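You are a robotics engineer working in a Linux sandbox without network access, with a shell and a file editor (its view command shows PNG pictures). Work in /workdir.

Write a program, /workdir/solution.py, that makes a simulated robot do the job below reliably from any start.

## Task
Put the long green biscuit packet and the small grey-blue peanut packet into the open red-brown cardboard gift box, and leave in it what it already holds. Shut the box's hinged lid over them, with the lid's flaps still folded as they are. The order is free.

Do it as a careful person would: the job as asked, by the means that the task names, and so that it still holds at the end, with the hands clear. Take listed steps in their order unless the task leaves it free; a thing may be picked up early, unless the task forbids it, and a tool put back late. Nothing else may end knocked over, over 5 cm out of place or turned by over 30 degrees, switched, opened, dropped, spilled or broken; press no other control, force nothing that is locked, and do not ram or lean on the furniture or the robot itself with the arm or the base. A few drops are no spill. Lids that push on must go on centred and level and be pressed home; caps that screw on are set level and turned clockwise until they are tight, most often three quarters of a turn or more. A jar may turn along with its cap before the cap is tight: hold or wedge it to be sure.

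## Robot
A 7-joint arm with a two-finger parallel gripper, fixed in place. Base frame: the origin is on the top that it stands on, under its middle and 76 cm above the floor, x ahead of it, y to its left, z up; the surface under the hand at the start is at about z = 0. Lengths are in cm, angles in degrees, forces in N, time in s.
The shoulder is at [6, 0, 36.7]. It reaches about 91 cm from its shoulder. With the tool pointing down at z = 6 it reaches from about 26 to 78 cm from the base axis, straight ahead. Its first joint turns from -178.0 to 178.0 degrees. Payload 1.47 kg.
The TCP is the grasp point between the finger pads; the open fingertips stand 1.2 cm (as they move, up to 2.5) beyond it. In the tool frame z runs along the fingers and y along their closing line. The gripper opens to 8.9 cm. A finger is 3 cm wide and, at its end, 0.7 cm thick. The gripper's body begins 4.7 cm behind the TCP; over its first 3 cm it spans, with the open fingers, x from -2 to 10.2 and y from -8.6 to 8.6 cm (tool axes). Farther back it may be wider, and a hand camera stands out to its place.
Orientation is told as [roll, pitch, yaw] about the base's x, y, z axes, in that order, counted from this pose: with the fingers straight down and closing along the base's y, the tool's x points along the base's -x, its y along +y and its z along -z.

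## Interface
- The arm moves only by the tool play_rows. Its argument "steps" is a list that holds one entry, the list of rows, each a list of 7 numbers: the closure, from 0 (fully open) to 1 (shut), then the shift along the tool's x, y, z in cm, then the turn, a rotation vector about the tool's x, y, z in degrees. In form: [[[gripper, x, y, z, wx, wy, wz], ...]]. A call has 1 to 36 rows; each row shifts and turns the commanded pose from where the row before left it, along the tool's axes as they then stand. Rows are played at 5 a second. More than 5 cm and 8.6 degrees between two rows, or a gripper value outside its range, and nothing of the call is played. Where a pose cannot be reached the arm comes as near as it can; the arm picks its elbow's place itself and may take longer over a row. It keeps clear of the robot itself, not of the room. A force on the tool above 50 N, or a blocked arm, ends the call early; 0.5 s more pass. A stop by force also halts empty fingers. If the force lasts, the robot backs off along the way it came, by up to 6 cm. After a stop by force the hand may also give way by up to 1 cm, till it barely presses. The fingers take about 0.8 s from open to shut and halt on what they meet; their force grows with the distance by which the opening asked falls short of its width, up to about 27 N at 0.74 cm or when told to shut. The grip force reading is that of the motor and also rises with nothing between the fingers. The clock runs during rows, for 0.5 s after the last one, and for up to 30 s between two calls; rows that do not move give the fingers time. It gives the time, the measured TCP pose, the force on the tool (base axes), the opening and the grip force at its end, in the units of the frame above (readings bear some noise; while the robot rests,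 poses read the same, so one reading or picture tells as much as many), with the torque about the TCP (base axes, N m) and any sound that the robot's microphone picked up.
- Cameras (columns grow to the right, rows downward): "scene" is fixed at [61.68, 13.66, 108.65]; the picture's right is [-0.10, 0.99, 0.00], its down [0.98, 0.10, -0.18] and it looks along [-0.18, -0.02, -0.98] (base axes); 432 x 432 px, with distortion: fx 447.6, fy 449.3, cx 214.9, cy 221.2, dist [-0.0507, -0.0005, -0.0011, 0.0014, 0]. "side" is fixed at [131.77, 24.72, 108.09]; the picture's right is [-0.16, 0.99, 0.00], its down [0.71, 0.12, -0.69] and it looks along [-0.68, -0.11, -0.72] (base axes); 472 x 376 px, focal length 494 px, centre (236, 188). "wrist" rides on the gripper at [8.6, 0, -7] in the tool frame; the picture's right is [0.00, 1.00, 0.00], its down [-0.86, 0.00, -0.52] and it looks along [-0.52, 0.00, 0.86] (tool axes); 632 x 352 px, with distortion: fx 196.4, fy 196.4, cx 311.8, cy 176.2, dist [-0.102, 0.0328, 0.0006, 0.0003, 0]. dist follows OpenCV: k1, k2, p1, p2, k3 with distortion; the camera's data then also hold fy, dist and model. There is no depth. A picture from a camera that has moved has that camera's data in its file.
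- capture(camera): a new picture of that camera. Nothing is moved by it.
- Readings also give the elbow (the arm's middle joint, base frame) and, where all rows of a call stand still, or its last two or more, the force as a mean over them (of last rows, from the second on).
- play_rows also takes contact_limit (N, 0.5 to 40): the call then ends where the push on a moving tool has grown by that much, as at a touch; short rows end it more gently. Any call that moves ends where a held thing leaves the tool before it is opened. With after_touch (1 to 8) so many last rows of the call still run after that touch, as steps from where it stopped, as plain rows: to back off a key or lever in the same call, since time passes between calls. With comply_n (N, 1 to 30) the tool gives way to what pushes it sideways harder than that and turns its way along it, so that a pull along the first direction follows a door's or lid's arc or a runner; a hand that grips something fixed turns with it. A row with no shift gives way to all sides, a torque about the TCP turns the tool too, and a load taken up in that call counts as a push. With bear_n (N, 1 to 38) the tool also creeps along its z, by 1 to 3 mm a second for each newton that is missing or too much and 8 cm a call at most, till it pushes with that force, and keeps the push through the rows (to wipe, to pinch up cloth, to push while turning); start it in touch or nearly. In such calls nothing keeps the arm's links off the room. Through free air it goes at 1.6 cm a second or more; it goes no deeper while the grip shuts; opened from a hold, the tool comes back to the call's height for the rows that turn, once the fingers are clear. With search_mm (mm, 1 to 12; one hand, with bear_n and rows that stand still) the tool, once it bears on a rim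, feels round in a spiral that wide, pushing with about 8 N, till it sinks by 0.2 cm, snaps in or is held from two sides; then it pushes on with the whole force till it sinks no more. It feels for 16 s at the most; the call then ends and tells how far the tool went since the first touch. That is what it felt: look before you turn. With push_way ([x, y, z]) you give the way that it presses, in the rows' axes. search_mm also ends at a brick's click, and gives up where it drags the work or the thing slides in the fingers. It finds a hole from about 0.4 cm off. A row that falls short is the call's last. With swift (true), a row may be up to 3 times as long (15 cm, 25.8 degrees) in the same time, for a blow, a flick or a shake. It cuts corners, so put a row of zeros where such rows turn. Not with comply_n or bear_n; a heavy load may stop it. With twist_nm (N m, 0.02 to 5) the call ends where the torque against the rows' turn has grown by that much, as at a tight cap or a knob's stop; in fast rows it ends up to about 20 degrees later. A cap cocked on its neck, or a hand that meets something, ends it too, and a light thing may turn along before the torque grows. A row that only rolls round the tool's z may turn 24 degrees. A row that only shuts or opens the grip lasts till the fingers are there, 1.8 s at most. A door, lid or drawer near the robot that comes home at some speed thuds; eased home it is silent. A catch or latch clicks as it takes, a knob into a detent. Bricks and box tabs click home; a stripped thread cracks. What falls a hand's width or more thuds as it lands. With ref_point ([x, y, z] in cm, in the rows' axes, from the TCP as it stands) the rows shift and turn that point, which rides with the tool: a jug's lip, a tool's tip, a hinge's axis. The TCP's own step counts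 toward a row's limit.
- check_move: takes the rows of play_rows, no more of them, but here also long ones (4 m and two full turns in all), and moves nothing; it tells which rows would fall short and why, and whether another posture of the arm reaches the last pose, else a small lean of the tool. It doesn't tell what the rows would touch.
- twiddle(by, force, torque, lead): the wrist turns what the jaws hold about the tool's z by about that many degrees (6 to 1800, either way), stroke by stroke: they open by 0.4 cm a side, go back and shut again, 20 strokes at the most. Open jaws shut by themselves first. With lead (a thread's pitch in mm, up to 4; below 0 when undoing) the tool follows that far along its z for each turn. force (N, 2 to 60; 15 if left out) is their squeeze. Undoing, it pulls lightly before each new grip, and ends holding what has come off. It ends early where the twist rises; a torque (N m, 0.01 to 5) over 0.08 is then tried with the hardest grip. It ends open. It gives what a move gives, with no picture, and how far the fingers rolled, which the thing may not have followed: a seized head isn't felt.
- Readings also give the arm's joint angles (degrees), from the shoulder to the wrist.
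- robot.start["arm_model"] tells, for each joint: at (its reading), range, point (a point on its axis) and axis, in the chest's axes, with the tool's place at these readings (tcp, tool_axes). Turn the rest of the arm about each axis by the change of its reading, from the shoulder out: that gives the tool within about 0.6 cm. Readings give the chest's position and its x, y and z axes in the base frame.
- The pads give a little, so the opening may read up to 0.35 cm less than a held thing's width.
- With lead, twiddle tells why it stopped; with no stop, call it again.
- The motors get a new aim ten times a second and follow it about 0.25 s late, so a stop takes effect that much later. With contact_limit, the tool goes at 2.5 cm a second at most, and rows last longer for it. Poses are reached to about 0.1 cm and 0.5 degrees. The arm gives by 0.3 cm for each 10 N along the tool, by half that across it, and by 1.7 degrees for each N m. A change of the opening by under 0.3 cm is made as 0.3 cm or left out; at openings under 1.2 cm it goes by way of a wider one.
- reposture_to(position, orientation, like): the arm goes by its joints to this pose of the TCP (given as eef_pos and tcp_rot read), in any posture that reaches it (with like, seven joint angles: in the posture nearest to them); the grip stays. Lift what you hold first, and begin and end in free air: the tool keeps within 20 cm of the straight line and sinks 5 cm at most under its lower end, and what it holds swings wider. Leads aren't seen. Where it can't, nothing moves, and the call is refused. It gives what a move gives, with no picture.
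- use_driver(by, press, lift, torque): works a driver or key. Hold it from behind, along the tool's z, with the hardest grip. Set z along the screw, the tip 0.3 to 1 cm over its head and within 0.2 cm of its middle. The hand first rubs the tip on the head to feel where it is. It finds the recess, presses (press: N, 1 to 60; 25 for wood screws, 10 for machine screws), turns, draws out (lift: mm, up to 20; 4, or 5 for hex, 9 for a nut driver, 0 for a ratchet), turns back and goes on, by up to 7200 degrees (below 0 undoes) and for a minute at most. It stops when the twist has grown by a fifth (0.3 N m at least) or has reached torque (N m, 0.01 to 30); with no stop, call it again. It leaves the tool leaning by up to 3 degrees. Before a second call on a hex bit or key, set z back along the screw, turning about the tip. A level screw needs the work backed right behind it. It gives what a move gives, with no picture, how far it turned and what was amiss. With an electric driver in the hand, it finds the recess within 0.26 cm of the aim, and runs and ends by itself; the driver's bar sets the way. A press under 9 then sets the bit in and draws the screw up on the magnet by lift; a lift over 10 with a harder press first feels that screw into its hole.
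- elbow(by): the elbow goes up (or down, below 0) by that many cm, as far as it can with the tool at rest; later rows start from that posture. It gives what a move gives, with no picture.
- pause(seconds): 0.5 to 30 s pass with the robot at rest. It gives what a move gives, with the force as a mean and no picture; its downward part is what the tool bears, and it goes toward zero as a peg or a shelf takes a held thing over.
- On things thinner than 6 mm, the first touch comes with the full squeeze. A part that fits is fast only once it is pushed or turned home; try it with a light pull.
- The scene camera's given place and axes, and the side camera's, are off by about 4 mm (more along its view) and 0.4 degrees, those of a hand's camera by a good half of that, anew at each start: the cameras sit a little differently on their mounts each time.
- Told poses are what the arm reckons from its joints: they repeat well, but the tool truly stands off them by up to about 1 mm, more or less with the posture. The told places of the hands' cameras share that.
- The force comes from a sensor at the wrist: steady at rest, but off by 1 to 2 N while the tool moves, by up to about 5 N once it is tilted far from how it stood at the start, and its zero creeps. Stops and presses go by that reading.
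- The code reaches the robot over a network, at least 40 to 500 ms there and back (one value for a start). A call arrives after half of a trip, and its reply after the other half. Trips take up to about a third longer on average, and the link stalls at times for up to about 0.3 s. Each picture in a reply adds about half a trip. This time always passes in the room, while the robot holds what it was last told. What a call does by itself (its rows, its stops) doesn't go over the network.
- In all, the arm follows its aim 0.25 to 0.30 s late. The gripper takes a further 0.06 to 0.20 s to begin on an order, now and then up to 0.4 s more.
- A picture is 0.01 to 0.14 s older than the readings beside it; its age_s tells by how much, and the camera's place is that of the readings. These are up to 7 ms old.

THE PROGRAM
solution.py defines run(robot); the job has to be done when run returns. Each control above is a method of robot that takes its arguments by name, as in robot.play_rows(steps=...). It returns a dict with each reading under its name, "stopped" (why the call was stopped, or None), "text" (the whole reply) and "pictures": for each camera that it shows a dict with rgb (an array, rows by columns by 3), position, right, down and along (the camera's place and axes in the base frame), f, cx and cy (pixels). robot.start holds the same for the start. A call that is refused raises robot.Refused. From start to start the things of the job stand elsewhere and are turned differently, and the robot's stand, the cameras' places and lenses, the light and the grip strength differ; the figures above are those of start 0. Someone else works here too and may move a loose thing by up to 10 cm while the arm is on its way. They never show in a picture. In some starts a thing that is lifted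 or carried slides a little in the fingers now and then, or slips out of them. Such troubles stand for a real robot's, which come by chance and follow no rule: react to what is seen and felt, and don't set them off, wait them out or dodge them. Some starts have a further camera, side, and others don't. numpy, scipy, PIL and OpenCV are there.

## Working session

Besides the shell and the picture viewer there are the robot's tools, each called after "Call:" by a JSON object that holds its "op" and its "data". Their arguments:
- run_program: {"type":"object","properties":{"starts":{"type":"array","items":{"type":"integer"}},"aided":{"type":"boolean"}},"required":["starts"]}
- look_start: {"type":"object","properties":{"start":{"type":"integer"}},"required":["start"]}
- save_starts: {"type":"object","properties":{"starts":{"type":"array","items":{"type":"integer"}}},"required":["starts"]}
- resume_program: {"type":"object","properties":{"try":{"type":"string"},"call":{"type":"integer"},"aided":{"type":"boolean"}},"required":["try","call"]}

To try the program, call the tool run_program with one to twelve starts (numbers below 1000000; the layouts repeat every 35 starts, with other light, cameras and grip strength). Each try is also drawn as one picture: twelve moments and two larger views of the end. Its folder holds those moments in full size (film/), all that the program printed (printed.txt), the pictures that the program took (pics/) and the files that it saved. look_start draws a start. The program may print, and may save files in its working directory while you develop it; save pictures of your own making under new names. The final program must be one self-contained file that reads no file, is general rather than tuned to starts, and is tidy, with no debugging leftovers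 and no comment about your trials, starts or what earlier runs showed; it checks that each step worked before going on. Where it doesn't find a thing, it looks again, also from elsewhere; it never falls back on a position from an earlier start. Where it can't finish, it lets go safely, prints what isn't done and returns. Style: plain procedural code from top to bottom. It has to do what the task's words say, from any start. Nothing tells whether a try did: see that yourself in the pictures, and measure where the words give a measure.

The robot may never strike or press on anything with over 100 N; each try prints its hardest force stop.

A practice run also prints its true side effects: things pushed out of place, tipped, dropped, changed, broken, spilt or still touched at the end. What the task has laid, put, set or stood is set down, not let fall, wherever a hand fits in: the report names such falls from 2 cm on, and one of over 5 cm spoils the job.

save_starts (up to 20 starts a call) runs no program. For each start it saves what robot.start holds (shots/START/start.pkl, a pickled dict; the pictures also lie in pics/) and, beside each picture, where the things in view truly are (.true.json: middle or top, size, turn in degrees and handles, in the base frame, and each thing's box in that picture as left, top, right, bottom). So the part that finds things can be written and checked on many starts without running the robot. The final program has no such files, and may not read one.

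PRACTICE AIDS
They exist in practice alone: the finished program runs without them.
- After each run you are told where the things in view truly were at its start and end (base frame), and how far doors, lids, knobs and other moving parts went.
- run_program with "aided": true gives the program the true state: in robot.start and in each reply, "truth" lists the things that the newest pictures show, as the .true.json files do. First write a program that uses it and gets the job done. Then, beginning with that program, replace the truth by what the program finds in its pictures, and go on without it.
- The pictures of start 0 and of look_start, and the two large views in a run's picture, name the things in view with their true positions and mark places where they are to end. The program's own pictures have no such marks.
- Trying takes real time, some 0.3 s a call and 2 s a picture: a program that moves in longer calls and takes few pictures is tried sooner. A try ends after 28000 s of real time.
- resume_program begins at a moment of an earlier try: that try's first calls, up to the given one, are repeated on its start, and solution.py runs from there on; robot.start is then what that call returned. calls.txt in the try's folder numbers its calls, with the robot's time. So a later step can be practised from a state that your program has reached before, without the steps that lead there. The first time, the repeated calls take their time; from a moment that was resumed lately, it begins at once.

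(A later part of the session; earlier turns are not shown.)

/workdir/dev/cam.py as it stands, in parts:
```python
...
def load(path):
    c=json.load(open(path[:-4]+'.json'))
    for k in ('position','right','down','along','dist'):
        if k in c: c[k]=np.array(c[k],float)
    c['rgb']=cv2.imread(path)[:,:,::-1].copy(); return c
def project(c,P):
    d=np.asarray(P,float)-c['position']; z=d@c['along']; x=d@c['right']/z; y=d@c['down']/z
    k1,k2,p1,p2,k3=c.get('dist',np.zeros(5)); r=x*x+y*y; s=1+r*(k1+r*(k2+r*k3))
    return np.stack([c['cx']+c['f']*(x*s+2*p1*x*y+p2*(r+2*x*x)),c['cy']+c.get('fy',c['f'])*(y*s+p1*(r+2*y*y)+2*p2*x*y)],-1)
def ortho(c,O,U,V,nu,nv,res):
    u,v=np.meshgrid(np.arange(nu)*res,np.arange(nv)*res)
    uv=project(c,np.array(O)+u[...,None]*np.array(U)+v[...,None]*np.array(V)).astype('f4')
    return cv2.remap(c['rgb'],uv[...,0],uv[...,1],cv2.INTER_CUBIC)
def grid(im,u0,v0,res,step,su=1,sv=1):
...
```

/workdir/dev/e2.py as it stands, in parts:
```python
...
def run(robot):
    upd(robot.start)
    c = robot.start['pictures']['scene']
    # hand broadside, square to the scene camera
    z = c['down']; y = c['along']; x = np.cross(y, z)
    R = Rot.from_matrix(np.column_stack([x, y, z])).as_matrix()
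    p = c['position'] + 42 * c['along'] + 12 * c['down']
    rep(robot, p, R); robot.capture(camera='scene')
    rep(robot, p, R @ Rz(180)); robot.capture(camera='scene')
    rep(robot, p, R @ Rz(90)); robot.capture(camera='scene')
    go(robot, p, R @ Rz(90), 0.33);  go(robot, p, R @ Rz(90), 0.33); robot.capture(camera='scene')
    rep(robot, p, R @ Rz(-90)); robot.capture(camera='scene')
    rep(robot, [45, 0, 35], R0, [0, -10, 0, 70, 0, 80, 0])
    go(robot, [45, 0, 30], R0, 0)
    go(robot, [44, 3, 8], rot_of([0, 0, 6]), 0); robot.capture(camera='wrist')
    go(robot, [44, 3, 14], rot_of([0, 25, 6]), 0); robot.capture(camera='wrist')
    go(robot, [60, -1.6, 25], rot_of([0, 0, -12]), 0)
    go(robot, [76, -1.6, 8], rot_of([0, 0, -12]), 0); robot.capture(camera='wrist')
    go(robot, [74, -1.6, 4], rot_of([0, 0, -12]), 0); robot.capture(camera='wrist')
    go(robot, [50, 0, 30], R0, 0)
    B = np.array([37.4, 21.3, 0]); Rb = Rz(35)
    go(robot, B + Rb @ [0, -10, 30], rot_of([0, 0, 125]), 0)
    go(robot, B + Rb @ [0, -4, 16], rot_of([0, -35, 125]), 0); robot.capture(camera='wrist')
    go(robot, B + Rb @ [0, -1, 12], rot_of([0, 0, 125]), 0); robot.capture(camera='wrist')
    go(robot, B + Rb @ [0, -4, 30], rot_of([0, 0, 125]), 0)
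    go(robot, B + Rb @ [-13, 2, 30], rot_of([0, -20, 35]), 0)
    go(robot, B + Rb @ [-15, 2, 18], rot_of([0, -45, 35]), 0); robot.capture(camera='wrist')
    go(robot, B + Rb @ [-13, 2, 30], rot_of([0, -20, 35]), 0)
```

View /workdir/pics/a.png

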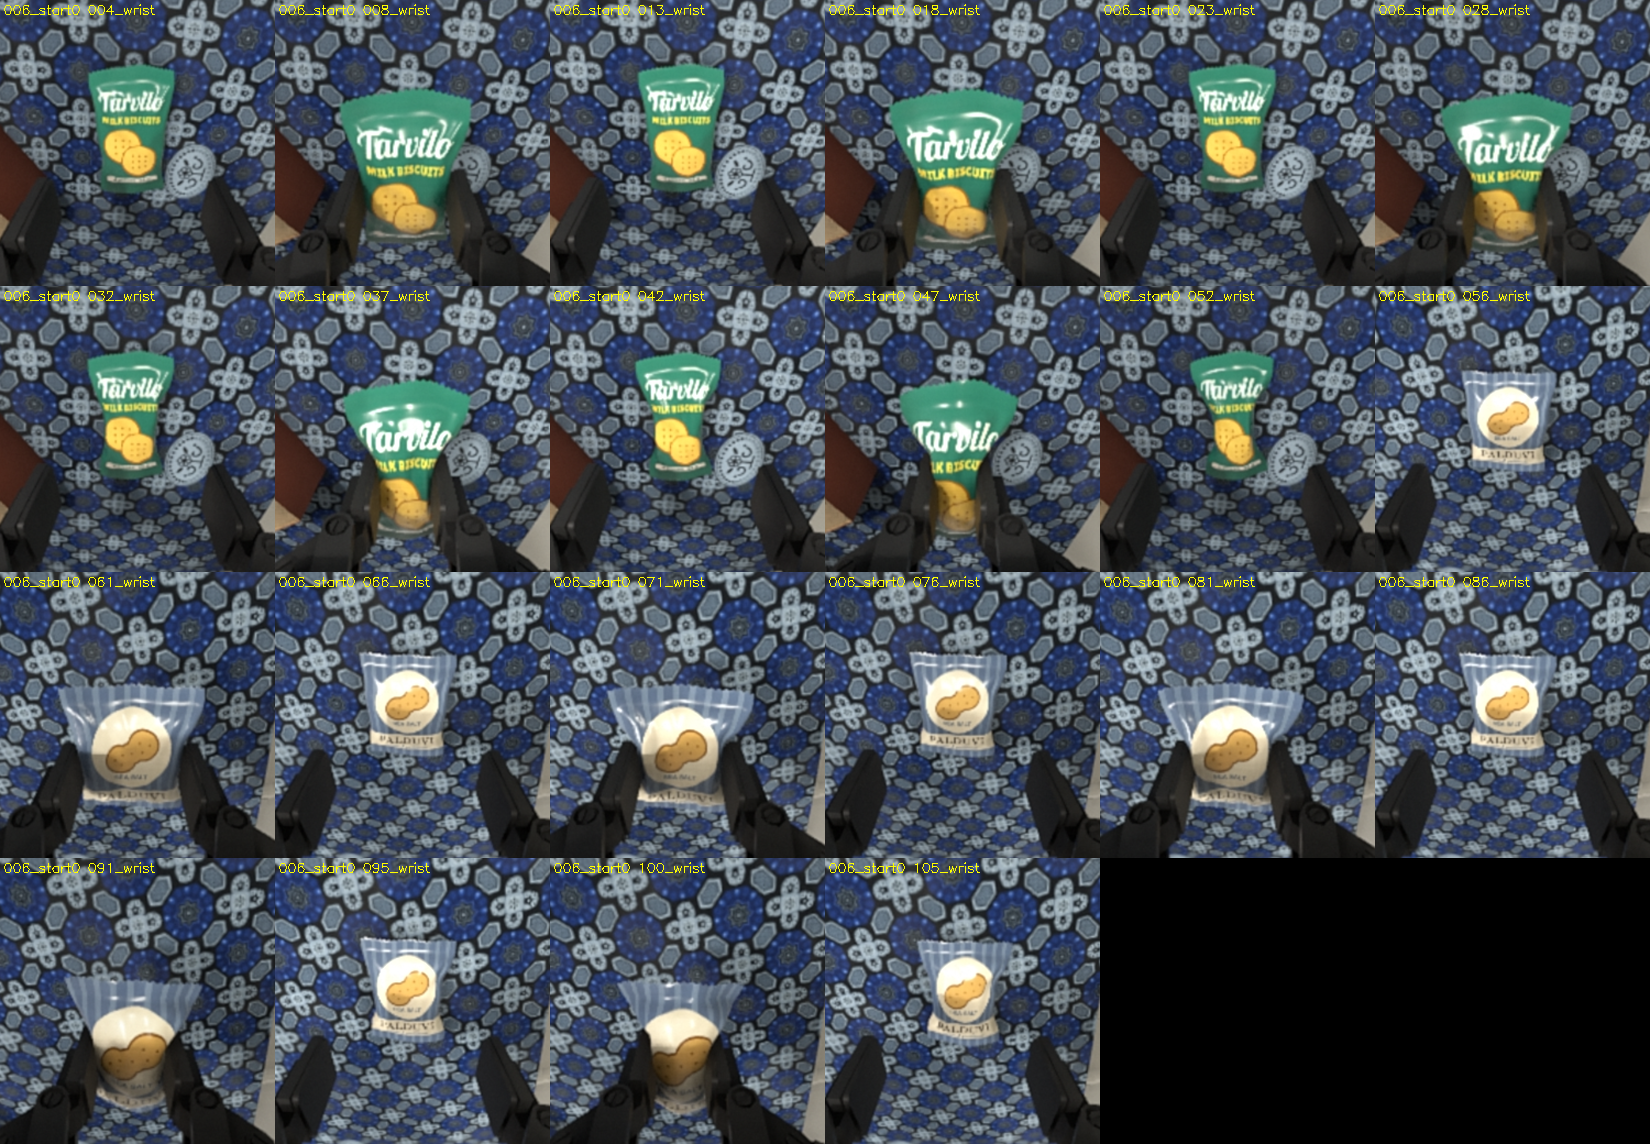

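```bash
cd /workdir
cat > dev/truth.py <<'E'
import json,pickle,numpy as np
def truth(s):
    T={}
    for c in ['scene','wrist','side']:
        for t in json.load(open(f'/workdir/shots/{s}/pics/000_{c}.true.json'))['things']: T[t['name']]=t
    b=T['gift box']; a=np.radians(b['yaw'])
    if 'box lid' in T:
        ax=T['box lid']['axis']
    box=np.array([b['centre'][0]-.4*np.cos(a),b['centre'][1]-.4*np.sin(a),b['yaw'],100.])
    P={k:np.array([*T[k+' packet']['centre'],T[k+' packet']['yaw']]) for k in ('biscuit','peanut')}
    return box,P,T
def start(s): return pickle.load(open(f'/workdir/shots/{s}/start.pkl','rb'))
E
python3 - <<'E'
import sys; sys.path.insert(0,'dev')
from cam import *; from truth import *
from scipy.spatial.transform import Rotation as Rot
def Rz(a): return Rot.from_euler('z',a,degrees=True).as_matrix()
canvas=np.full((600,1200,3),255,np.uint8)
def put(rgb,col,off=0):
    r,g,b=np.log(np.array(rgb,float)+4)
    cv2.circle(canvas,(int(off+200+300*(r-g)),int(330-300*(b-g))),2,col,-1)
for s in range(40):
    box,P,T=truth(s); d=start(s); R=Rz(box[2]); B=np.array([box[0],box[1],0])
    for cn,c in d['pictures'].items():
        im=cv2.GaussianBlur(c['rgb'],(0,0),.7); cb=R.T@(c['position']-B)
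        bl=cv2.GaussianBlur(c['rgb'].astype('f4'),(0,0),5); m=(bl[...,2]>1.2*bl[...,0])&(bl[...,2]>1.1*bl[...,1])&(bl.mean(2)<140)
        cl=np.median(bl[m],0) if m.sum()>500 else None
        if cl is None: continue
        put(cl,(255,0,0)); gain=np.array([60,72,100])/cl; gain/=gain[1]
        pts=[]
        if cb[1]<-35: pts+=[([x,-7,3],0) for x in(-5,5)]
        if cb[1]>35: pts+=[([x,8,13],0) for x in(-5,5)]
        if cb[1]<-10: pts+=[([x,8,13],1) for x in(-3,3)]
        if cb[0]<-40: pts+=[([-9.1,y,3],0) for y in(-3,3)]
        if cn=='scene': pts+=[([x,8,19.6],2) for x in(-5,5)]+([([4,-1,0],3)] if cb[1]<10 else [])
        for p,k in pts:
            w=B+R@p
            if (w-c['position'])@c['along']<5: continue
            u,v=project(c,w)
            if 0<=u<im.shape[1]-1 and 0<=v<im.shape[0]-1:
                px=im[int(v+.5),int(u+.5)]; col=[(0,0,200),(0,160,0),(200,0,200),(160,160,0)][k]
                put(px,col); put(px*gain,col,600)
for off in(0,600):
    for k in range(-6,12,2):
        cv2.line(canvas,(off+200+30*k,0),(off+200+30*k,600),(0,0,0) if k==0 else (210,210,210),1); cv2.line(canvas,(off,330-30*k),(off+600,330-30*k),(0,0,0) if k==0 else (210,210,210),1)
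ims=[]
for f,c0,yaw in (('runs/004_start0/pics/018_wrist.png',[39.6,3,1.3],-84),('runs/006_start0/pics/004_wrist.png',[39.6,3,1.3],-84),('runs/004_start0/pics/022_wrist.png',[76.1,-1.6,1.3],-102),('runs/006_start0/pics/056_wrist.png',[76.1,-1.6,1.3],-102)):
    c=load(f);R=Rz(yaw)
    ims.append(grid(ortho(c,c0+R@[-5,7,0],R[:,0],-R[:,1],300,420,1/30),-5,7,1/30,1,1,-1))
    o=ortho(c,c0+R@[-5,7,0],R[:,0],-R[:,1],300,420,1/30)
    print([tuple(map(int,o[int((7-y)*30)-3:int((7-y)*30)+3,int((x+5)*30)-3:int((x+5)*30)+3].mean((0,1)))) for x,y in [(0,4.2),(2,-2),(0,-1),(-2.2,2.6),(1,-2.5),(0,-4),(-2.6,-1)]])
cv2.imwrite('pics/a.png',np.vstack([canvas,np.hstack(ims)]))
E
```

```text
[(105, 178, 151), (218, 174, 78), (254, 222, 112), (77, 147, 120), (230, 180, 71), (147, 147, 130), (73, 81, 87)]
[(77, 151, 122), (54, 90, 75), (252, 209, 92), (57, 121, 91), (208, 162, 76), (59, 92, 77), (58, 96, 89)]
[(71, 79, 84), (192, 180, 157), (214, 198, 168), (124, 143, 164), (152, 138, 116), (109, 120, 134), (90, 100, 111)]
[(144, 157, 173), (190, 177, 150), (209, 194, 164), (204, 208, 212), (204, 189, 162), (105, 118, 131), (131, 147, 167)]
```

View /workdir/pics/a.png

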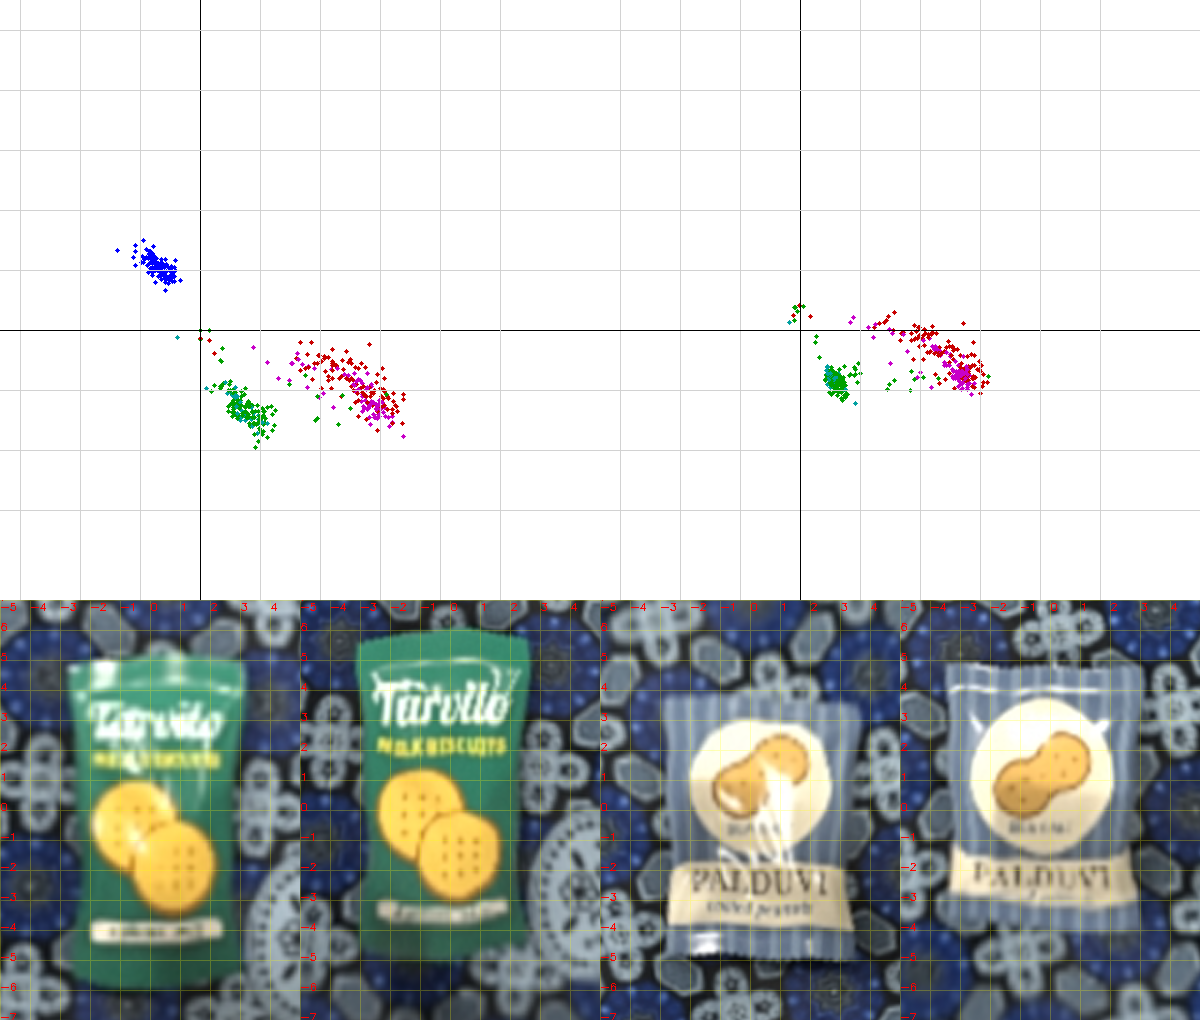

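```bash
cd /workdir
cat > dev/p1_model.py <<'E'
"""Packs a biscuit packet and a peanut packet into a gift box and shuts its lid.

Lengths are in cm and angles in degrees. A pose of the tool is (position, rotation matrix).
The box's frame has x along its length, y toward the hinge and z up; a box is (x, y, yaw, lid),
where lid is the angle by which the lid stands open.
"""
import itertools

import cv2
import numpy as np
from scipy import ndimage, optimize
from scipy.spatial.transform import Rotation

UP = np.array([0.0, 0.0, 1.0])
TOOL_DOWN = np.diag([-1.0, 1.0, -1.0])
FULL_GAP = 8.88
JOINT_LOW = np.array([-165.0, -110.0, -165.0, 36.0, -165.0, -88.0, -168.0])
JOINT_HIGH = np.array([165.0, 112.0, 165.0, 171.0, 165.0, 170.0, 168.0])

BOX_X, BOX_Y, BOX_TOP = 9.0, 6.85, 6.3
LID_LENGTH, LID_OPEN = 13.5, 100.0
PAPER_EDGE, PAPER_TOP, WAFER_EDGE, WAFER_TOP = 0.6, 1.7, -3.9, 3.2

# size: width and length; hold: the opening that carries it without crushing it;
# print: ground colour, then (shape, x, y, half width, half height, colour) in the packet's frame.
PACKETS = {
    "biscuit packet": dict(size=(5.6, 11.2), hold=3.6, ground=(56, 128, 96), print=[
        ("bar", 0.0, 3.3, 2.1, 0.6, (165, 200, 180)), ("bar", 0.0, 1.9, 2.1, 0.25, (150, 175, 90)),
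        ("disc", -0.75, -0.2, 1.4, 1.45, (240, 195, 85)), ("disc", 0.6, -1.65, 1.4, 1.45, (240, 195, 85)),
        ("bar", 0.0, -3.7, 2.1, 0.3, (170, 175, 155))]),
    "peanut packet": dict(size=(6.6, 9.2), hold=4.1, ground=(112, 128, 152), print=[
        ("disc", 0.0, 1.05, 2.35, 2.45, (240, 228, 200)), ("bar", 0.0, -2.55, 3.1, 0.95, (210, 192, 160)),
        ("disc", -0.65, 0.7, 0.95, 0.9, (220, 172, 100)), ("disc", 0.65, 1.55, 0.95, 0.9, (220, 172, 100))]),
}


# ---------------------------------------------------------------- geometry

def turn(axes, angles):
    return Rotation.from_euler(axes, angles, degrees=True).as_matrix()


def unit(v):
    return v / np.linalg.norm(v, axis=-1, keepdims=True)


def wrap(angle, period=360.0):
    return (angle + period / 2) % period - period / 2


def combos(*values):
    return np.array(list(itertools.product(*values)), float)


def tool_rotation(heading, pitch=0.0, roll=0.0):
    """The tool with its camera toward heading; pitch raises the camera's side, roll one finger."""
    angles = np.stack(np.broadcast_arrays(heading + 180.0, pitch, roll), -1)
    return turn("ZYX", angles) @ TOOL_DOWN


def from_frame(frame, points):
    """Base coordinates of points given in an upright frame (x, y, yaw, ...)."""
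    return np.asarray(points, float) @ turn("z", frame[2]).T + [frame[0], frame[1], 0.0]


def to_frame(frame, points):
    return (np.asarray(points, float) - [frame[0], frame[1], 0.0]) @ turn("z", frame[2])


def block_points(low, high, step):
    return combos(*[np.linspace(a, b, int((b - a) / step) + 2) for a, b in zip(low, high)])


def distance_field(points, low, high, step):
    low = np.array(low, float)
    free = np.ones(((high - low) / step).astype(int) + 1, bool)
    cells = np.rint((points - low) / step).astype(int)
    free[tuple(cells[((cells >= 0) & (cells < free.shape)).all(1)].T)] = False
    return (ndimage.distance_transform_edt(free) * step).astype(np.float32), low, step


def distance_at(field, points):
    grid, low, step = field
    cells = np.clip(((points - low) / step + 0.5).astype(np.int32), 0, np.array(grid.shape, np.int32) - 1)
    return grid[cells[..., 0], cells[..., 1], cells[..., 2]]


# ---------------------------------------------------------------- the arm and the hand

def arm_chain(start):
    model, chest = start["arm_model"], np.array(start["chest position"], float)
    return dict(at=np.array(model["at"]), point=np.array(model["point"]) + chest,
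                axis=unit(np.array(model["axis"], float)), tcp=np.array(model["tcp"]) + chest,
                tool=Rotation.from_matrix(np.array(model["tool_axes"]).T).as_matrix())


def forward(arm, joints):
    """Tool positions and rotations, joint points and joint axes for rows of joint angles."""
    rot, shift = np.tile(np.eye(3), (len(joints), 1, 1)), np.zeros((len(joints), 3))
    points, axes = [], []
    for point, axis, angle in zip(arm["point"], arm["axis"], np.radians(joints - arm["at"]).T):
        points.append(rot @ point + shift)
        axes.append(rot @ axis)
        cross, angle = np.cross(np.eye(3), axis), angle[:, None, None]
        rot = rot @ (np.eye(3) + np.sin(angle) * cross + (1 - np.cos(angle)) * (cross @ cross))
        shift = points[-1] - rot @ point
    return rot @ arm["tcp"] + shift, rot @ arm["tool"], np.stack(points, 1), np.stack(axes, 1)


def inverse(arm, positions, rotations, joints=None):
    """Elbow-up joint angles for many poses, and by how much each misses its pose."""
    if joints is None:
        wrist = positions - 24.7 * rotations[:, :, 2] - arm["point"][0]
        bearing = np.degrees(np.arctan2(wrist[:, 1], wrist[:, 0]))
        camera = np.degrees(np.arctan2(-rotations[:, 0, 1], rotations[:, 1, 1])) + 180.0
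        reach = np.clip((np.hypot(wrist[:, 0], wrist[:, 1]) - 25.0) / 45.0, 0, 1)
        zero = np.zeros(len(wrist))
        joints = np.stack([bearing, 60 * reach - 5, zero, 160 - 100 * reach, zero, 25 + 35 * reach,
                           wrap(bearing - camera)], 1)
    joints = np.clip(joints, JOINT_LOW, JOINT_HIGH)
    miss, busy = np.full(len(joints), 9.0), np.arange(len(joints))
    for _ in range(30):
        tcp, rot, points, axes = forward(arm, joints[busy])
        twist = Rotation.from_matrix(rotations[busy] @ rot.transpose(0, 2, 1)).as_rotvec()
        error = np.hstack([positions[busy] - tcp, 25.0 * twist])
        miss[busy] = np.linalg.norm(error, axis=1)
        jacobian = np.concatenate([np.cross(axes, tcp[:, None] - points), 25.0 * axes], 2)
        room = np.minimum(joints[busy] - JOINT_LOW, JOINT_HIGH - joints[busy])
        ease = np.clip(room / 15.0, 0.03, 1.0)[:, :, None] * jacobian
        pull = np.linalg.solve(jacobian.transpose(0, 2, 1) @ ease + 2.0 * np.eye(6), error[:, :, None])
        step = np.degrees(ease @ pull)[:, :, 0]
        step /= np.maximum(1.0, np.abs(step).max(1, keepdims=True) / 20.0)
        joints[busy] = np.clip(joints[busy] + step, JOINT_LOW, JOINT_HIGH)
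        busy = busy[miss[busy] > 0.05]
        if not len(busy):
            break
    return joints, miss


def link_balls(arm, joints):
    """Centres and radii of balls that cover the upper arm, the forearm and the wrist."""
    points = forward(arm, joints)[2]
    spans = [(1, 2, 0.5, 8.0), (2, 3, 0.5, 9.0), (3, 4, 0.3, 8.0), (3, 4, 0.55, 7.0), (3, 4, 0.8, 6.0),
             (3, 4, 1.0, 6.0), (5, 6, 0.5, 5.5)]
    centres = [points[:, a] + share * (points[:, b] - points[:, a]) for a, b, share, _ in spans]
    return np.stack(centres, 1), np.array([span[3] for span in spans])


def finger_swing(gap):
    return np.arcsin((gap / 2 - 0.9) / 5.5)


def fingertip(gap):
    """How far the fingertips stand beyond the TCP at an opening."""
    return 5.5 * np.cos(finger_swing(gap)) - 2.98


def hand_balls(gap):
    """Centres (tool frame) and radii of balls that cover the hand at an opening."""
    swing, tip, side = finger_swing(gap), fingertip(gap), gap / 2
    pivot = np.array([side + 2.6, tip - 6.1])
    knuckle = np.array([3.5, -9.1]) + 5.35 * np.array([np.sin(swing + 0.41), np.cos(swing + 0.41)])
    half = [(x, side + radius, tip - back, radius) for x in (-1.1, 0.0, 1.1)
            for back, radius in ((0.38, 0.38), (1.2, 0.45), (2.1, 0.55), (3.0, 0.55), (3.8, 0.6))]
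    half += [(x, pivot[0] - d, pivot[1] + d, 0.68) for x in (-0.8, 0.8) for d in (0.0, 0.75, 1.5)]
    half += [(0.0, *(pivot + share * (knuckle - pivot)), 0.6) for share in (0.5, 1.0)]
    half += [(0.0, *(knuckle + share * ([3.5, -9.1] - knuckle)), 0.7) for share in (0.25, 0.5)]
    half += [(x, y, -5.7, 1.1) for x in (-1.2, 1.2) for y in (1.2, 3.8)]
    half += [(0.0, 2.6, -7.3, 2.6), (0.0, 2.1, -10.2, 3.0), (0.0, 1.2, -13.0, 3.5), (0.0, 1.3, -16.3, 4.1)]
    balls = half + [(x, -y, z, radius) for x, y, z, radius in half]
    balls += [(9.1, 0, -7.5, 1.9), (7.0, 0, -9.2, 0.9), (5.2, 0, -10.4, 0.9), (-4.0, 0, -8.8, 2.0),
              (-4.0, 0, -10.3, 2.0), (0, 0, -20.5, 4.5), (0, 0, -25.0, 5.0)]
    balls = np.array(balls)
    return balls[:, :3], balls[:, 3]


def placed(points, positions, rotations):
    """Points of the tool frame at many poses: an array of poses by points by 3."""
    return points @ rotations.transpose(0, 2, 1) + positions[:, None]


def stand_distance(points):
    """Distance to the robot's raised base plate and to its column."""
    plate = np.maximum(np.abs(points - [0.6, 4.3, 5.0]) - [13.8, 17.4, 5.0], 0)
    column = np.hypot(np.hypot(points[..., 0] - 6.0, points[..., 1]), np.maximum(points[..., 2] - 38.0, 0)) - 7.5
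    return np.minimum(np.linalg.norm(plate, axis=-1), column)


# ---------------------------------------------------------------- the box

def lid_axes(lid):
    """The direction from the hinge to the lid's free edge and the lid's outward normal."""
    angle = np.radians(lid)
    return np.array([0.0, -np.cos(angle), np.sin(angle)]), np.array([0.0, np.sin(angle), np.cos(angle)])


def box_panels(lid):
    """The card's panels in the box's frame, as four corners each, counterclockwise from outside."""
    x, y, top = BOX_X, BOX_Y, BOX_TOP
    along, out = lid_axes(lid)

    def on_lid(corners):
        return [[a, y, top] + b * along - depth * out for a, b, depth in corners]

    wing = [(12.0, 0.0), (9.0, 4.3), (4.5, 4.6), (0.8, 0.0)]
    end = LID_LENGTH
    return np.array([
        [(-x, -y, 0), (x, -y, 0), (x, -y, top), (-x, -y, top)],
        [(x, y, 0), (-x, y, 0), (-x, y, top), (x, y, top)],
        [(-x, y, 0), (-x, -y, 0), (-x, -y, top), (-x, y, top)],
        [(x, -y, 0), (x, y, 0), (x - 0.1, y, top), (x - 0.1, -y, top)],
        [(x + 0.1, -y, 0), (x + 0.1, y, 0), (x + 0.85, y, top), (x + 0.85, -y, top)],
        on_lid([(-8.8, end, 0), (8.8, end, 0), (8.8, 0, 0), (-8.8, 0, 0)]),
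        on_lid([(-8.4, end - 0.5, 2.4), (8.4, end - 0.5, 2.4), (8.8, end, 0), (-8.8, end, 0)]),
        on_lid([(8.7, b, depth) for b, depth in wing]),
        on_lid([(-8.7, b, depth) for b, depth in wing[::-1]])], float)


def panel_points(panels, step):
    """Points spread over panels, with their outward normals scaled to the area each stands for."""
    points, areas = [], []
    for a, b, c, d in panels:
        counts = [int(np.ceil(max(np.linalg.norm(e), np.linalg.norm(f)) / step))
                  for e, f in ((b - a, c - d), (d - a, c - b))]
        u, v = combos(*[(np.arange(n) + 0.5) / n for n in counts]).T[:, :, None]
        points.append((1 - v) * (a + u * (b - a)) + v * (d + u * (c - d)))
        areas.append(np.cross((1 - v) * (b - a) + v * (c - d), (1 - u) * (d - a) + u * (c - b)) / len(u))
    return np.vstack(points), np.vstack(areas)


def hidden_by(panels, points, eye):
    """Which points have a panel between them and the eye."""
    hidden, sight = np.zeros(len(points), bool), eye - points
    for panel in panels:
        normal = np.cross(panel[2] - panel[0], panel[3] - panel[1])
        share = (panel[0] - points) @ normal / (sight @ normal + 1e-9)
        meet = points + share[:, None] * sight
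        inward = np.cross(normal, np.roll(panel, -1, 0) - panel)
        hidden |= (share > 1e-3) & (share < 1) & (meet @ inward.T > (panel * inward).sum(1)).all(1)
    return hidden

E
cat > dev/p2_vision.py <<'E'

# ---------------------------------------------------------------- pictures

def colour_features(rgb):
    """Log brightness, log red over green and log blue over green."""
    log = np.log(rgb.astype(np.float32) + 4.0)
    return np.stack([log.mean(-1), log[..., 0] - log[..., 1], log[..., 2] - log[..., 1]], -1)


def ramp(value, zero, one):
    return np.clip((value - zero) / (one - zero), 0.0, 1.0)


def make_view(picture, centres, radii):
    """A picture without distortion and colour cast; the balls that cover the robot are masked out."""
    height, width = picture["rgb"].shape[:2]
    lens = np.array([[picture["f"], 0, picture["cx"]], [0, picture.get("fy", picture["f"]), picture["cy"]], [0, 0, 1]])
    maps = cv2.initUndistortRectifyMap(lens, np.array(picture.get("dist", [0.0] * 5), float), None, lens,
                                       (width, height), cv2.CV_32FC1)
    rgb = cv2.remap(np.ascontiguousarray(picture["rgb"]), *maps, cv2.INTER_LINEAR).astype(np.float32)
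    view = dict(lens=lens, eye=np.array(picture["position"], float),
                axes=np.array([picture["right"], picture["down"], picture["along"]], float))
    valid = (maps[0] > 1) & (maps[0] < width - 2) & (maps[1] > 1) & (maps[1] < height - 2)
    rays = unit(pixel_rays(view, np.stack(np.meshgrid(np.arange(width), np.arange(height)), -1))).astype(np.float32)
    for offset, radius in zip((centres - view["eye"]).astype(np.float32), radii):
        if np.linalg.norm(offset) > radius + 2.5:
            valid &= rays @ offset < np.sqrt(offset @ offset - radius ** 2)
    soft = colour_features(cv2.GaussianBlur(rgb, (0, 0), 5))
    cloth = valid & (soft[..., 2] - soft[..., 1] > 0.18) & (soft[..., 2] > 0.09) & (soft[..., 0] < 5.0)
    colour = colour_features(cv2.GaussianBlur(rgb, (0, 0), 0.6))
    if cloth.mean() > 0.02:
        colour += np.float32([4.3, -0.14, 0.2]) - np.median(soft[cloth], 0)
    hue = np.degrees(np.arctan2(colour[..., 2], colour[..., 1]))
    strong = ramp(np.hypot(colour[..., 1], colour[..., 2]), 0.08, 0.22)
    red = strong * ramp(hue, -49, -37) * ramp(hue, 6, -4) * ramp(colour[..., 1], 1.1, 0.85)
    tan = strong * ramp(hue, -37, -49) * ramp(hue, -88, -76)
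    view.update(valid=valid.astype(np.float32), colour=colour, cloth=cloth.astype(np.float32),
                card=np.stack([red * valid, tan * valid, valid], -1).astype(np.float32))
    return view


def pixel_rays(view, pixels):
    lens = view["lens"]
    flat = (pixels - lens[:2, 2]) / lens.diagonal()[:2]
    return flat @ view["axes"][:2] + view["axes"][2]


def pixels_of(view, points):
    seen = (points - view["eye"]) @ (view["lens"] @ view["axes"]).T
    return np.where(seen[..., 2:] > 1.0, seen[..., :2] / np.maximum(seen[..., 2:], 1.0), -9.0).astype(np.float32)


def on_level(view, pixels, z):
    rays = pixel_rays(view, pixels)
    return view["eye"] + rays * ((z - view["eye"][2]) / rays[..., 2])[..., None]


def sample(view, layer, points):
    """A layer of a view at a two-dimensional array of points; zero outside the picture."""
    return cv2.remap(view[layer], pixels_of(view, points), None, cv2.INTER_LINEAR)


def level_grid(centre, half, step):
    span = np.arange(-half, half + step / 2, step)
    return np.stack([*np.meshgrid(span, span), np.zeros((len(span), len(span)))], -1) + centre


def corrected(view, error):
    """A view of the hand's camera with the error of its mount (shift, then turn) taken out."""
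    return dict(view, eye=view["eye"] + error[:3] @ view["axes"],
                axes=Rotation.from_rotvec(error[3:], degrees=True).as_matrix() @ view["axes"])


def mount_error(views, centre):
    """The error of the hand camera's mount that makes the table cloth agree between its views."""
    grid, pairs = level_grid([centre[0], centre[1], 0.0], 36.0, 0.18), []
    flat = [np.clip(sample(view, "colour", grid)[..., 0] * 70 - 170, 0, 255).astype(np.uint8) for view in views]
    for i, j in itertools.combinations(range(len(views)), 2):
        shared = (sample(views[i], "cloth", grid) * sample(views[j], "cloth", grid) > 0.9).astype(np.uint8)
        first = cv2.goodFeaturesToTrack(flat[i], 300, 0.02, 10, mask=cv2.erode(shared, np.ones((21, 21))))
        if first is None:
            continue
        second, found, _ = cv2.calcOpticalFlowPyrLK(flat[i], flat[j], first, None, winSize=(25, 25), maxLevel=1)
        good = (found[:, 0] == 1) & (np.linalg.norm(second - first, axis=2)[:, 0] < 10)
        spots = [grid[0, 0] + 0.18 * np.c_[cells[good, 0], np.zeros(good.sum())] for cells in (first, second)]
        pairs.append((views[i], pixels_of(views[i], spots[0]), views[j], pixels_of(views[j], spots[1])))
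    if sum(len(pair[1]) for pair in pairs) < 30:
        return np.zeros(6)

    def mismatch(error):
        gaps = [on_level(corrected(a, error), pa, 0.0) - on_level(corrected(b, error), pb, 0.0) for a, pa, b, pb in pairs]
        return np.r_[np.vstack(gaps)[:, :2].ravel(), 0.3 * error]

    return optimize.least_squares(mismatch, np.zeros(6), loss="soft_l1", f_scale=0.08).x


def raised_points(first, second):
    """Points that stand above the table, from two views of the hand's camera taken side by side."""
    def local(image):
        return cv2.blur(image, (9, 9))

    height, width = first["valid"].shape
    pixels = np.stack(np.meshgrid(np.arange(0, width, 2), np.arange(0, height, 2)), -1)
    here, valid = first["colour"][::2, ::2, 0].copy(), first["valid"][::2, ::2].copy()
    spread = local(here * here) - local(here) ** 2
    levels = np.r_[-76.0, -20.0, -0.7, 0.0, 0.7, 1.5, np.arange(2.5, 19.0, 0.75)]
    matches = []
    for z in levels:
        points = on_level(first, pixels, z)
        there = sample(second, "colour", points)[..., 0]
        match = (local(here * there) - local(here) * local(there)) / np.sqrt(
            (spread + 5e-4) * (local(there * there) - local(there) ** 2 + 5e-4))
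        matches.append(np.where(local(valid * sample(second, "valid", points)) > 0.99, match, np.nan))
    matches = np.array(matches)
    low = np.nan_to_num(matches[levels < 2], nan=1.0).max(0)
    matches = np.nan_to_num(matches, nan=-1.0)
    z = levels[matches.argmax(0)].astype(np.float32)
    sure = (matches.max(0) > np.maximum(0.8, low + 0.2)) & (pixel_rays(first, pixels)[..., 2] < -0.3)
    sure &= (ndimage.maximum_filter(z, 3) - ndimage.minimum_filter(z, 3)) < 2.0
    sure = ndimage.binary_opening(sure, np.ones((3, 3)))
    return on_level(first, pixels[sure], z[sure])


# ---------------------------------------------------------------- finding the box

def card_sights(views, box, step):
    """For each view: the points of the card that it sees, their areas, and which show the red outside."""
    panels, sights = box_panels(box[3]), []
    points, areas = panel_points(panels, step)
    for view in views:
        eye = to_frame(box, view["eye"])
        facing = (areas * unit(eye - points)).sum(1)
        seen = ~hidden_by(panels, points, eye) & ((facing > 0) | (points[:, 2] > WAFER_TOP + 0.5))
        sights.append((view, points[seen], np.abs(facing[seen]), facing[seen] > 0))
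    return sights


def card_agreement(sights, boxes):
    """For each box: the area with the expected colour less that without, and the area in view."""
    rotations, origins = turn("z", boxes[:, 2:3]), boxes[:, :3] * [1, 1, 0]
    score, total = np.zeros(len(boxes)), np.zeros(len(boxes))
    for view, points, areas, outside in sights:
        red, tan, valid = np.moveaxis(sample(view, "card", placed(points, origins, rotations)), -1, 0)
        weights = areas * np.where(outside, 1.0, 0.4)
        score += (np.where(outside, 2 * red - 0.5 * tan, 2 * tan - 0.5 * red) - valid) @ weights
        total += valid @ weights
    return score, total


def fit_box(views, box, steps=(1.2, 0.6, 0.3, 0.15, 0.07)):
    """The box that fits the views best near a guess, and how well it fits (up to 1)."""
    box, moves = np.array(box, float), combos([0, -1, 1], [0, -1, 1], [0, -5, 5], [0])
    for step in steps:
        sights = card_sights(views, box, max(0.35, step))
        for _ in range(8):
            score, total = card_agreement(sights, box + step * moves)
            best = score.argmax()
            box += step * moves[best]
            if best == 0:
                break
    return box, score[best] / max(total[best], 120.0)


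def fit_lid(views, box, angles):
    """The box with that one of the lid angles which fits the views best."""
    boxes = [np.r_[box[:3], angle] for angle in angles]
    return max(boxes, key=lambda b: card_agreement(card_sights(views, b, 0.35), b[None])[0][0])


def find_boxes(views, lid):
    """Places where the views may show the box, the likeliest first, each with its fit."""
    guesses, shifts = [], combos([-4.5, -1.5, 1.5, 4.5], [-4.5, -1.5, 1.5, 4.5], [0], [0])
    for x, y in combos(np.arange(-30, 100, 12), np.arange(-96, 97, 12)):
        around = block_points([x - 13, y - 13, 2], [x + 13, y + 13, 20], 2.5)[None]
        if not 18 < np.hypot(x - 6, y) < 98 or sum(sample(v, "card", around)[..., 0].mean() for v in views) < 0.04:
            continue
        for yaw in range(0, 360, 20):
            boxes = np.array([x, y, yaw, lid]) + shifts
            score = card_agreement(card_sights(views, np.array([x, y, yaw, lid]), 2.5), boxes)[0]
            guesses.append((score.max(), boxes[score.argmax()]))
    guesses.sort(key=lambda guess: -guess[0])
    fits = [fit_box(views, box, (1.6, 0.8, 0.4)) for _, box in guesses[:12]]
    return sorted(fits, key=lambda fit: -fit[1])


# ---------------------------------------------------------------- finding a packet

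def packet_pattern(name, yaw, step):
    """A drawing of a packet on the cloth seen from above, and the part of the drawing that counts."""
    packet = PACKETS[name]
    x, y, _ = np.moveaxis(level_grid([0, 0, 0], step * np.ceil(7.2 / step), step) @ turn("z", yaw), -1, 0)
    edge = np.maximum(np.abs(x) - packet["size"][0] / 2 + 0.2, np.abs(y) - packet["size"][1] / 2 + 0.1)
    layers = [(edge, packet["ground"])]
    for shape, cx, cy, rx, ry, colour in packet["print"]:
        bar = np.maximum(np.abs(x - cx) - rx, np.abs(y - cy) - ry)
        layers.append((bar if shape == "bar" else (np.hypot((x - cx) / rx, (y - cy) / ry) - 1) * rx, colour))
    rgb = np.zeros(x.shape + (3,)) + [62, 72, 89]
    for outside, colour in layers:
        rgb += ramp(outside, 0.25, -0.25)[..., None] * (colour - rgb)
    return colour_features(rgb), (edge < 1.0).astype(np.float32)


def packet_likeness(view, name, grid, step, yaws):
    """How like the packet each place of a level grid looks (up to 1), for each of the yaws."""
    def summed(image, kernel):
        return cv2.filter2D(image, -1, kernel, borderType=cv2.BORDER_CONSTANT)

    weights = np.float32([0.4, 1.0, 1.0])
    valid = sample(view, "valid", grid)
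    seen = (sample(view, "colour", grid) - np.float32([4.3, -0.14, 0.2])) * weights * (valid > 0.9)[..., None]
    seen = cv2.GaussianBlur(seen, (0, 0), 0.25 / step)
    bright, power, maps = seen[..., 0].copy(), (seen ** 2).sum(-1), []
    for yaw in yaws:
        pattern, part = packet_pattern(name, yaw, step)
        part /= part.sum()
        pattern = (pattern - np.float32([(pattern[..., 0] * part).sum(), -0.14, 0.2])) * weights
        shared = sum(summed(seen[..., k].copy(), pattern[..., k] * part) for k in range(3))
        own = summed(power, part) - summed(bright, part) ** 2
        maps.append(2 * shared / (own + ((pattern ** 2).sum(-1) * part).sum()))
    return np.array(maps)


def find_packets(views, name):
    """Places (x, y, yaw, z) where the views may show the packet, the likeliest first."""
    step, yaws = 0.5, np.arange(0, 360, 15)
    grid = level_grid([20.0, 0.0, 1.3], 90.0, step)
    maps = np.sort([ndimage.maximum_filter(packet_likeness(view, name, grid, step, yaws), (1, 3, 3))
                    for view in views], 0)
    likeness = 0.7 * maps[-1] + 0.3 * np.maximum(maps[-2:][0], 0)
    best = likeness.max(0) * (np.hypot(grid[..., 0] - 6, grid[..., 1]) < 96)
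    found = []
    for _ in range(4):
        cell = np.unravel_index(best.argmax(), best.shape)
        found.append((np.array([*grid[cell][:2], yaws[likeness[(slice(None), *cell)].argmax()], 1.3]), best[cell]))
        best[np.linalg.norm(grid - grid[cell], axis=-1) < 6] = 0
    return found


def fit_packet(views, name, centre, radius, heights):
    """The packet (x, y, yaw, z) that fits close views best around a place, and its likeness."""
    def search(middle, half, step, yaws, z):
        grid = level_grid([middle[0], middle[1], z], half + 7.5, step)
        likeness = np.mean([packet_likeness(view, name, grid, step, yaws) for view in views], 0)
        likeness *= np.linalg.norm(grid[..., :2] - middle[:2], axis=-1) <= half
        k, *cell = np.unravel_index(likeness.argmax(), likeness.shape)
        return np.array([*grid[tuple(cell)][:2], yaws[k], z]), likeness.max()

    rough = max((search(centre, radius, 0.4, np.arange(0, 360, 10), z) for z in heights), key=lambda fit: fit[1])[0]
    return search(rough, 1.0, 0.15, rough[2] + np.arange(-10, 11, 2), rough[3])

E
cat > dev/lib.py <<'E'
import sys,os
_d=os.path.dirname(os.path.abspath(__file__))
for _f in sorted(os.listdir(_d)):
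    if _f[0]=='p' and _f[1].isdigit(): exec(compile(open(_d+'/'+_f).read(),_f,'exec'))
from truth import *
def start_views(d,cams=('scene','side','wrist')):
    arm=arm_chain(d); c,r=hand_balls(d['finger_gap']); R=turn('xyz',d['tcp_rot'])@TOOL_DOWN
    c=c@R.T+d['eef_pos']; l,lr=link_balls(arm,np.array([d['joint angles']]))
    return [make_view(d['pictures'][k],np.vstack([c,l[0]]),np.r_[r+.15,lr]) for k in cams]
E
cat > dev/t1.py <<'E'
from lib import *
import time
cams=sys.argv[1].split(',')
for s in range(40):
    d=start(s); box,P,T=truth(s); t0=time.time(); V=start_views(d,cams); t1=time.time()
    f=find_boxes(V,100.); t2=time.time(); b,q=f[0]
    alt=[q2 for b2,q2 in f if np.linalg.norm(b2[:2]-b[:2])>3 or abs(wrap(b2[2]-b[2]))>20]
    o=f'{s:2d} box {np.linalg.norm(b[:2]-box[:2]):4.1f} {wrap(b[2]-box[2]):4.0f} q{q:.2f}/{max(alt+[-1]):.2f}'
    for n in ('biscuit','peanut'):
        f=find_packets(V,n+' packet'); p,q=f[0]
        o+=f' |{np.linalg.norm(p[:2]-P[n][:2]):4.1f} {wrap(p[2]-P[n][3]):4.0f} {q:.2f}/{f[1][1]:.2f}'
    print(o,f't {t1-t0:.1f} {t2-t1:.1f} {time.time()-t2:.1f}',flush=True)
E
cd dev && python3 t1.py scene,side,wrist
```

```text
 0 box  0.8    1 q0.63/0.24 | 1.1   -6 0.88/0.50 | 1.0   -3 0.91/0.67 t 0.3 4.0 4.7
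 1 box  0.4    0 q0.74/-0.08 | 0.4    0 0.88/0.48 | 0.4   -9 0.88/0.69 t 0.2 2.8 5.0
 2 box  0.4    0 q0.70/-0.08 | 1.1    4 0.87/0.51 | 1.1   -2 0.92/0.74 t 0.1 3.8 5.0
 3 box  0.3    0 q0.76/0.18 | 1.3    2 0.85/0.43 | 0.9   -1 0.91/0.68 t 0.1 2.6 5.0
 4 box  0.6   -2 q0.67/-0.35 | 0.2    6 0.85/0.44 | 0.3    1 0.90/0.75 t 0.1 3.5 4.6
 5 box  0.3   -1 q0.79/0.00 | 0.3    7 0.86/0.43 | 0.5   10 0.89/0.65 t 0.1 3.0 5.0
 6 box  0.1    1 q0.74/0.10 | 0.4    2 0.87/0.52 | 0.4    3 0.90/0.72 t 0.2 4.1 5.7
 7 box  0.2    0 q0.83/-1.00 | 1.1   -7 0.84/0.51 | 0.8    4 0.93/0.73 t 0.2 4.4 5.8
 8 box  0.3    0 q0.67/0.06 | 0.6   -3 0.86/0.44 | 0.7    2 0.90/0.69 t 0.2 4.5 5.7
 9 box  0.3    0 q0.80/0.01 | 1.0    1 0.84/0.42 | 0.5    9 0.87/0.68 t 0.2 3.5 5.8
10 box  0.5   -1 q0.79/-0.06 | 0.6   -6 0.86/0.48 | 1.0   -4 0.91/0.67 t 0.2 4.9 7.1
11 box  0.5    0 q0.71/0.01 | 0.3    8 0.87/0.49 | 0.9   -1 0.89/0.74 t 0.2 5.6 7.0
12 box  0.1   -2 q0.80/-1.00 | 0.9    6 0.87/0.45 | 1.1   -1 0.90/0.66 t 0.2 5.5 7.2
13 box  0.5   -1 q0.76/-0.00 | 0.7   -7 0.83/0.46 | 0.5   -1 0.89/0.77 t 0.3 5.7 5.9
14 box  0.3    1 q0.67/0.00 | 0.5   -6 0.88/0.42 | 1.0   -4 0.90/0.69 t 0.2 2.5 5.1
15 box  0.4    2 q0.75/0.00 | 0.9    7 0.86/0.47 | 0.4    8 0.78/0.71 t 0.2 3.7 5.9
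16 box  0.3   -1 q0.76/-0.10 | 0.5   -6 0.89/0.43 | 0.6    0 0.91/0.65 t 0.1 3.3 5.5
17 box  0.2    1 q0.76/-0.07 | 0.9   -1 0.83/0.41 | 1.0   -5 0.88/0.71 t 0.2 3.6 5.3
18 box  0.2   -1 q0.78/-0.40 | 0.2    4 0.86/0.48 | 0.2   -3 0.82/0.79 t 0.2 2.9 5.5
19 box  0.4    0 q0.78/0.00 | 0.5    5 0.88/0.41 | 0.5    4 0.92/0.66 t 0.2 3.1 5.5
20 box  0.6    0 q0.61/0.00 | 0.2    5 0.86/0.49 | 0.9    6 0.90/0.74 t 0.2 2.9 5.8
21 box  0.2   -1 q0.76/0.00 | 1.0   -4 0.81/0.47 | 0.7    2 0.89/0.69 t 0.1 2.8 5.1
22 box  0.3    1 q0.63/0.00 | 0.9    3 0.86/0.52 | 1.2   -2 0.88/0.74 t 0.2 3.2 4.7
23 box  0.2   -1 q0.76/0.10 | 0.4   -6 0.85/0.45 | 0.8   -1 0.91/0.69 t 0.2 3.0 4.7
24 box  0.5   -1 q0.79/-1.00 | 1.1    0 0.88/0.53 | 1.2   -1 0.89/0.76 t 0.1 2.8 5.0
25 box  0.2    1 q0.76/0.10 | 0.4   -4 0.86/0.43 | 0.4    3 0.92/0.70 t 0.2 3.4 4.8
26 box  0.4    0 q0.73/0.00 | 0.6    1 0.88/0.46 | 0.4   -4 0.88/0.67 t 0.1 2.5 4.8
27 box  0.1    0 q0.69/0.05 | 0.7    1 0.87/0.50 | 0.8   -9 0.90/0.74 t 0.1 4.8 4.9
28 box  0.7    1 q0.64/0.08 | 0.6    0 0.82/0.47 | 0.5   -2 0.79/0.73 t 0.1 3.2 5.1
29 box  0.6   -1 q0.64/0.00 | 0.7   -4 0.89/0.44 | 1.2    4 0.83/0.67 t 0.1 3.5 6.0
30 box  0.3    0 q0.81/0.10 | 0.5    2 0.87/0.50 | 0.4   -4 0.85/0.72 t 0.2 4.3 5.5
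31 box  0.6    0 q0.76/0.00 | 0.9    2 0.87/0.50 | 0.9    3 0.89/0.66 t 0.2 4.7 5.3
32 box  0.3    1 q0.73/-0.03 | 0.9   -6 0.85/0.44 | 1.1   -5 0.87/0.68 t 0.2 2.6 4.9
33 box  0.4   -2 q0.71/0.00 | 0.7   -1 0.86/0.43 | 0.4   -1 0.80/0.69 t 0.2 3.0 5.3
34 box  0.3    0 q0.71/0.05 | 0.3    8 0.85/0.47 | 0.5    6 0.88/0.67 t 0.2 3.4 5.5
35 box  0.4    1 q0.65/-0.16 | 1.9   -6 0.87/0.50 | 1.5   -3 0.89/0.68 t 0.2 4.2 5.1
36 box  0.8    2 q0.73/-0.52 | 1.0    0 0.88/0.41 | 0.9    6 0.88/0.65 t 0.2 3.9 4.9
37 box  0.3    0 q0.61/-0.08 | 1.0    4 0.86/0.46 | 0.4   -2 0.90/0.72 t 0.1 4.2 5.0
38 box  0.4    0 q0.81/-0.08 | 0.5    2 0.87/0.41 | 0.7   -1 0.90/0.66 t 0.2 2.6 5.3
39 box  0.1   -2 q0.67/0.08 | 0.9    6 0.84/0.48 | 0.9    1 0.90/0.71 t 0.2 4.0 6.3
```

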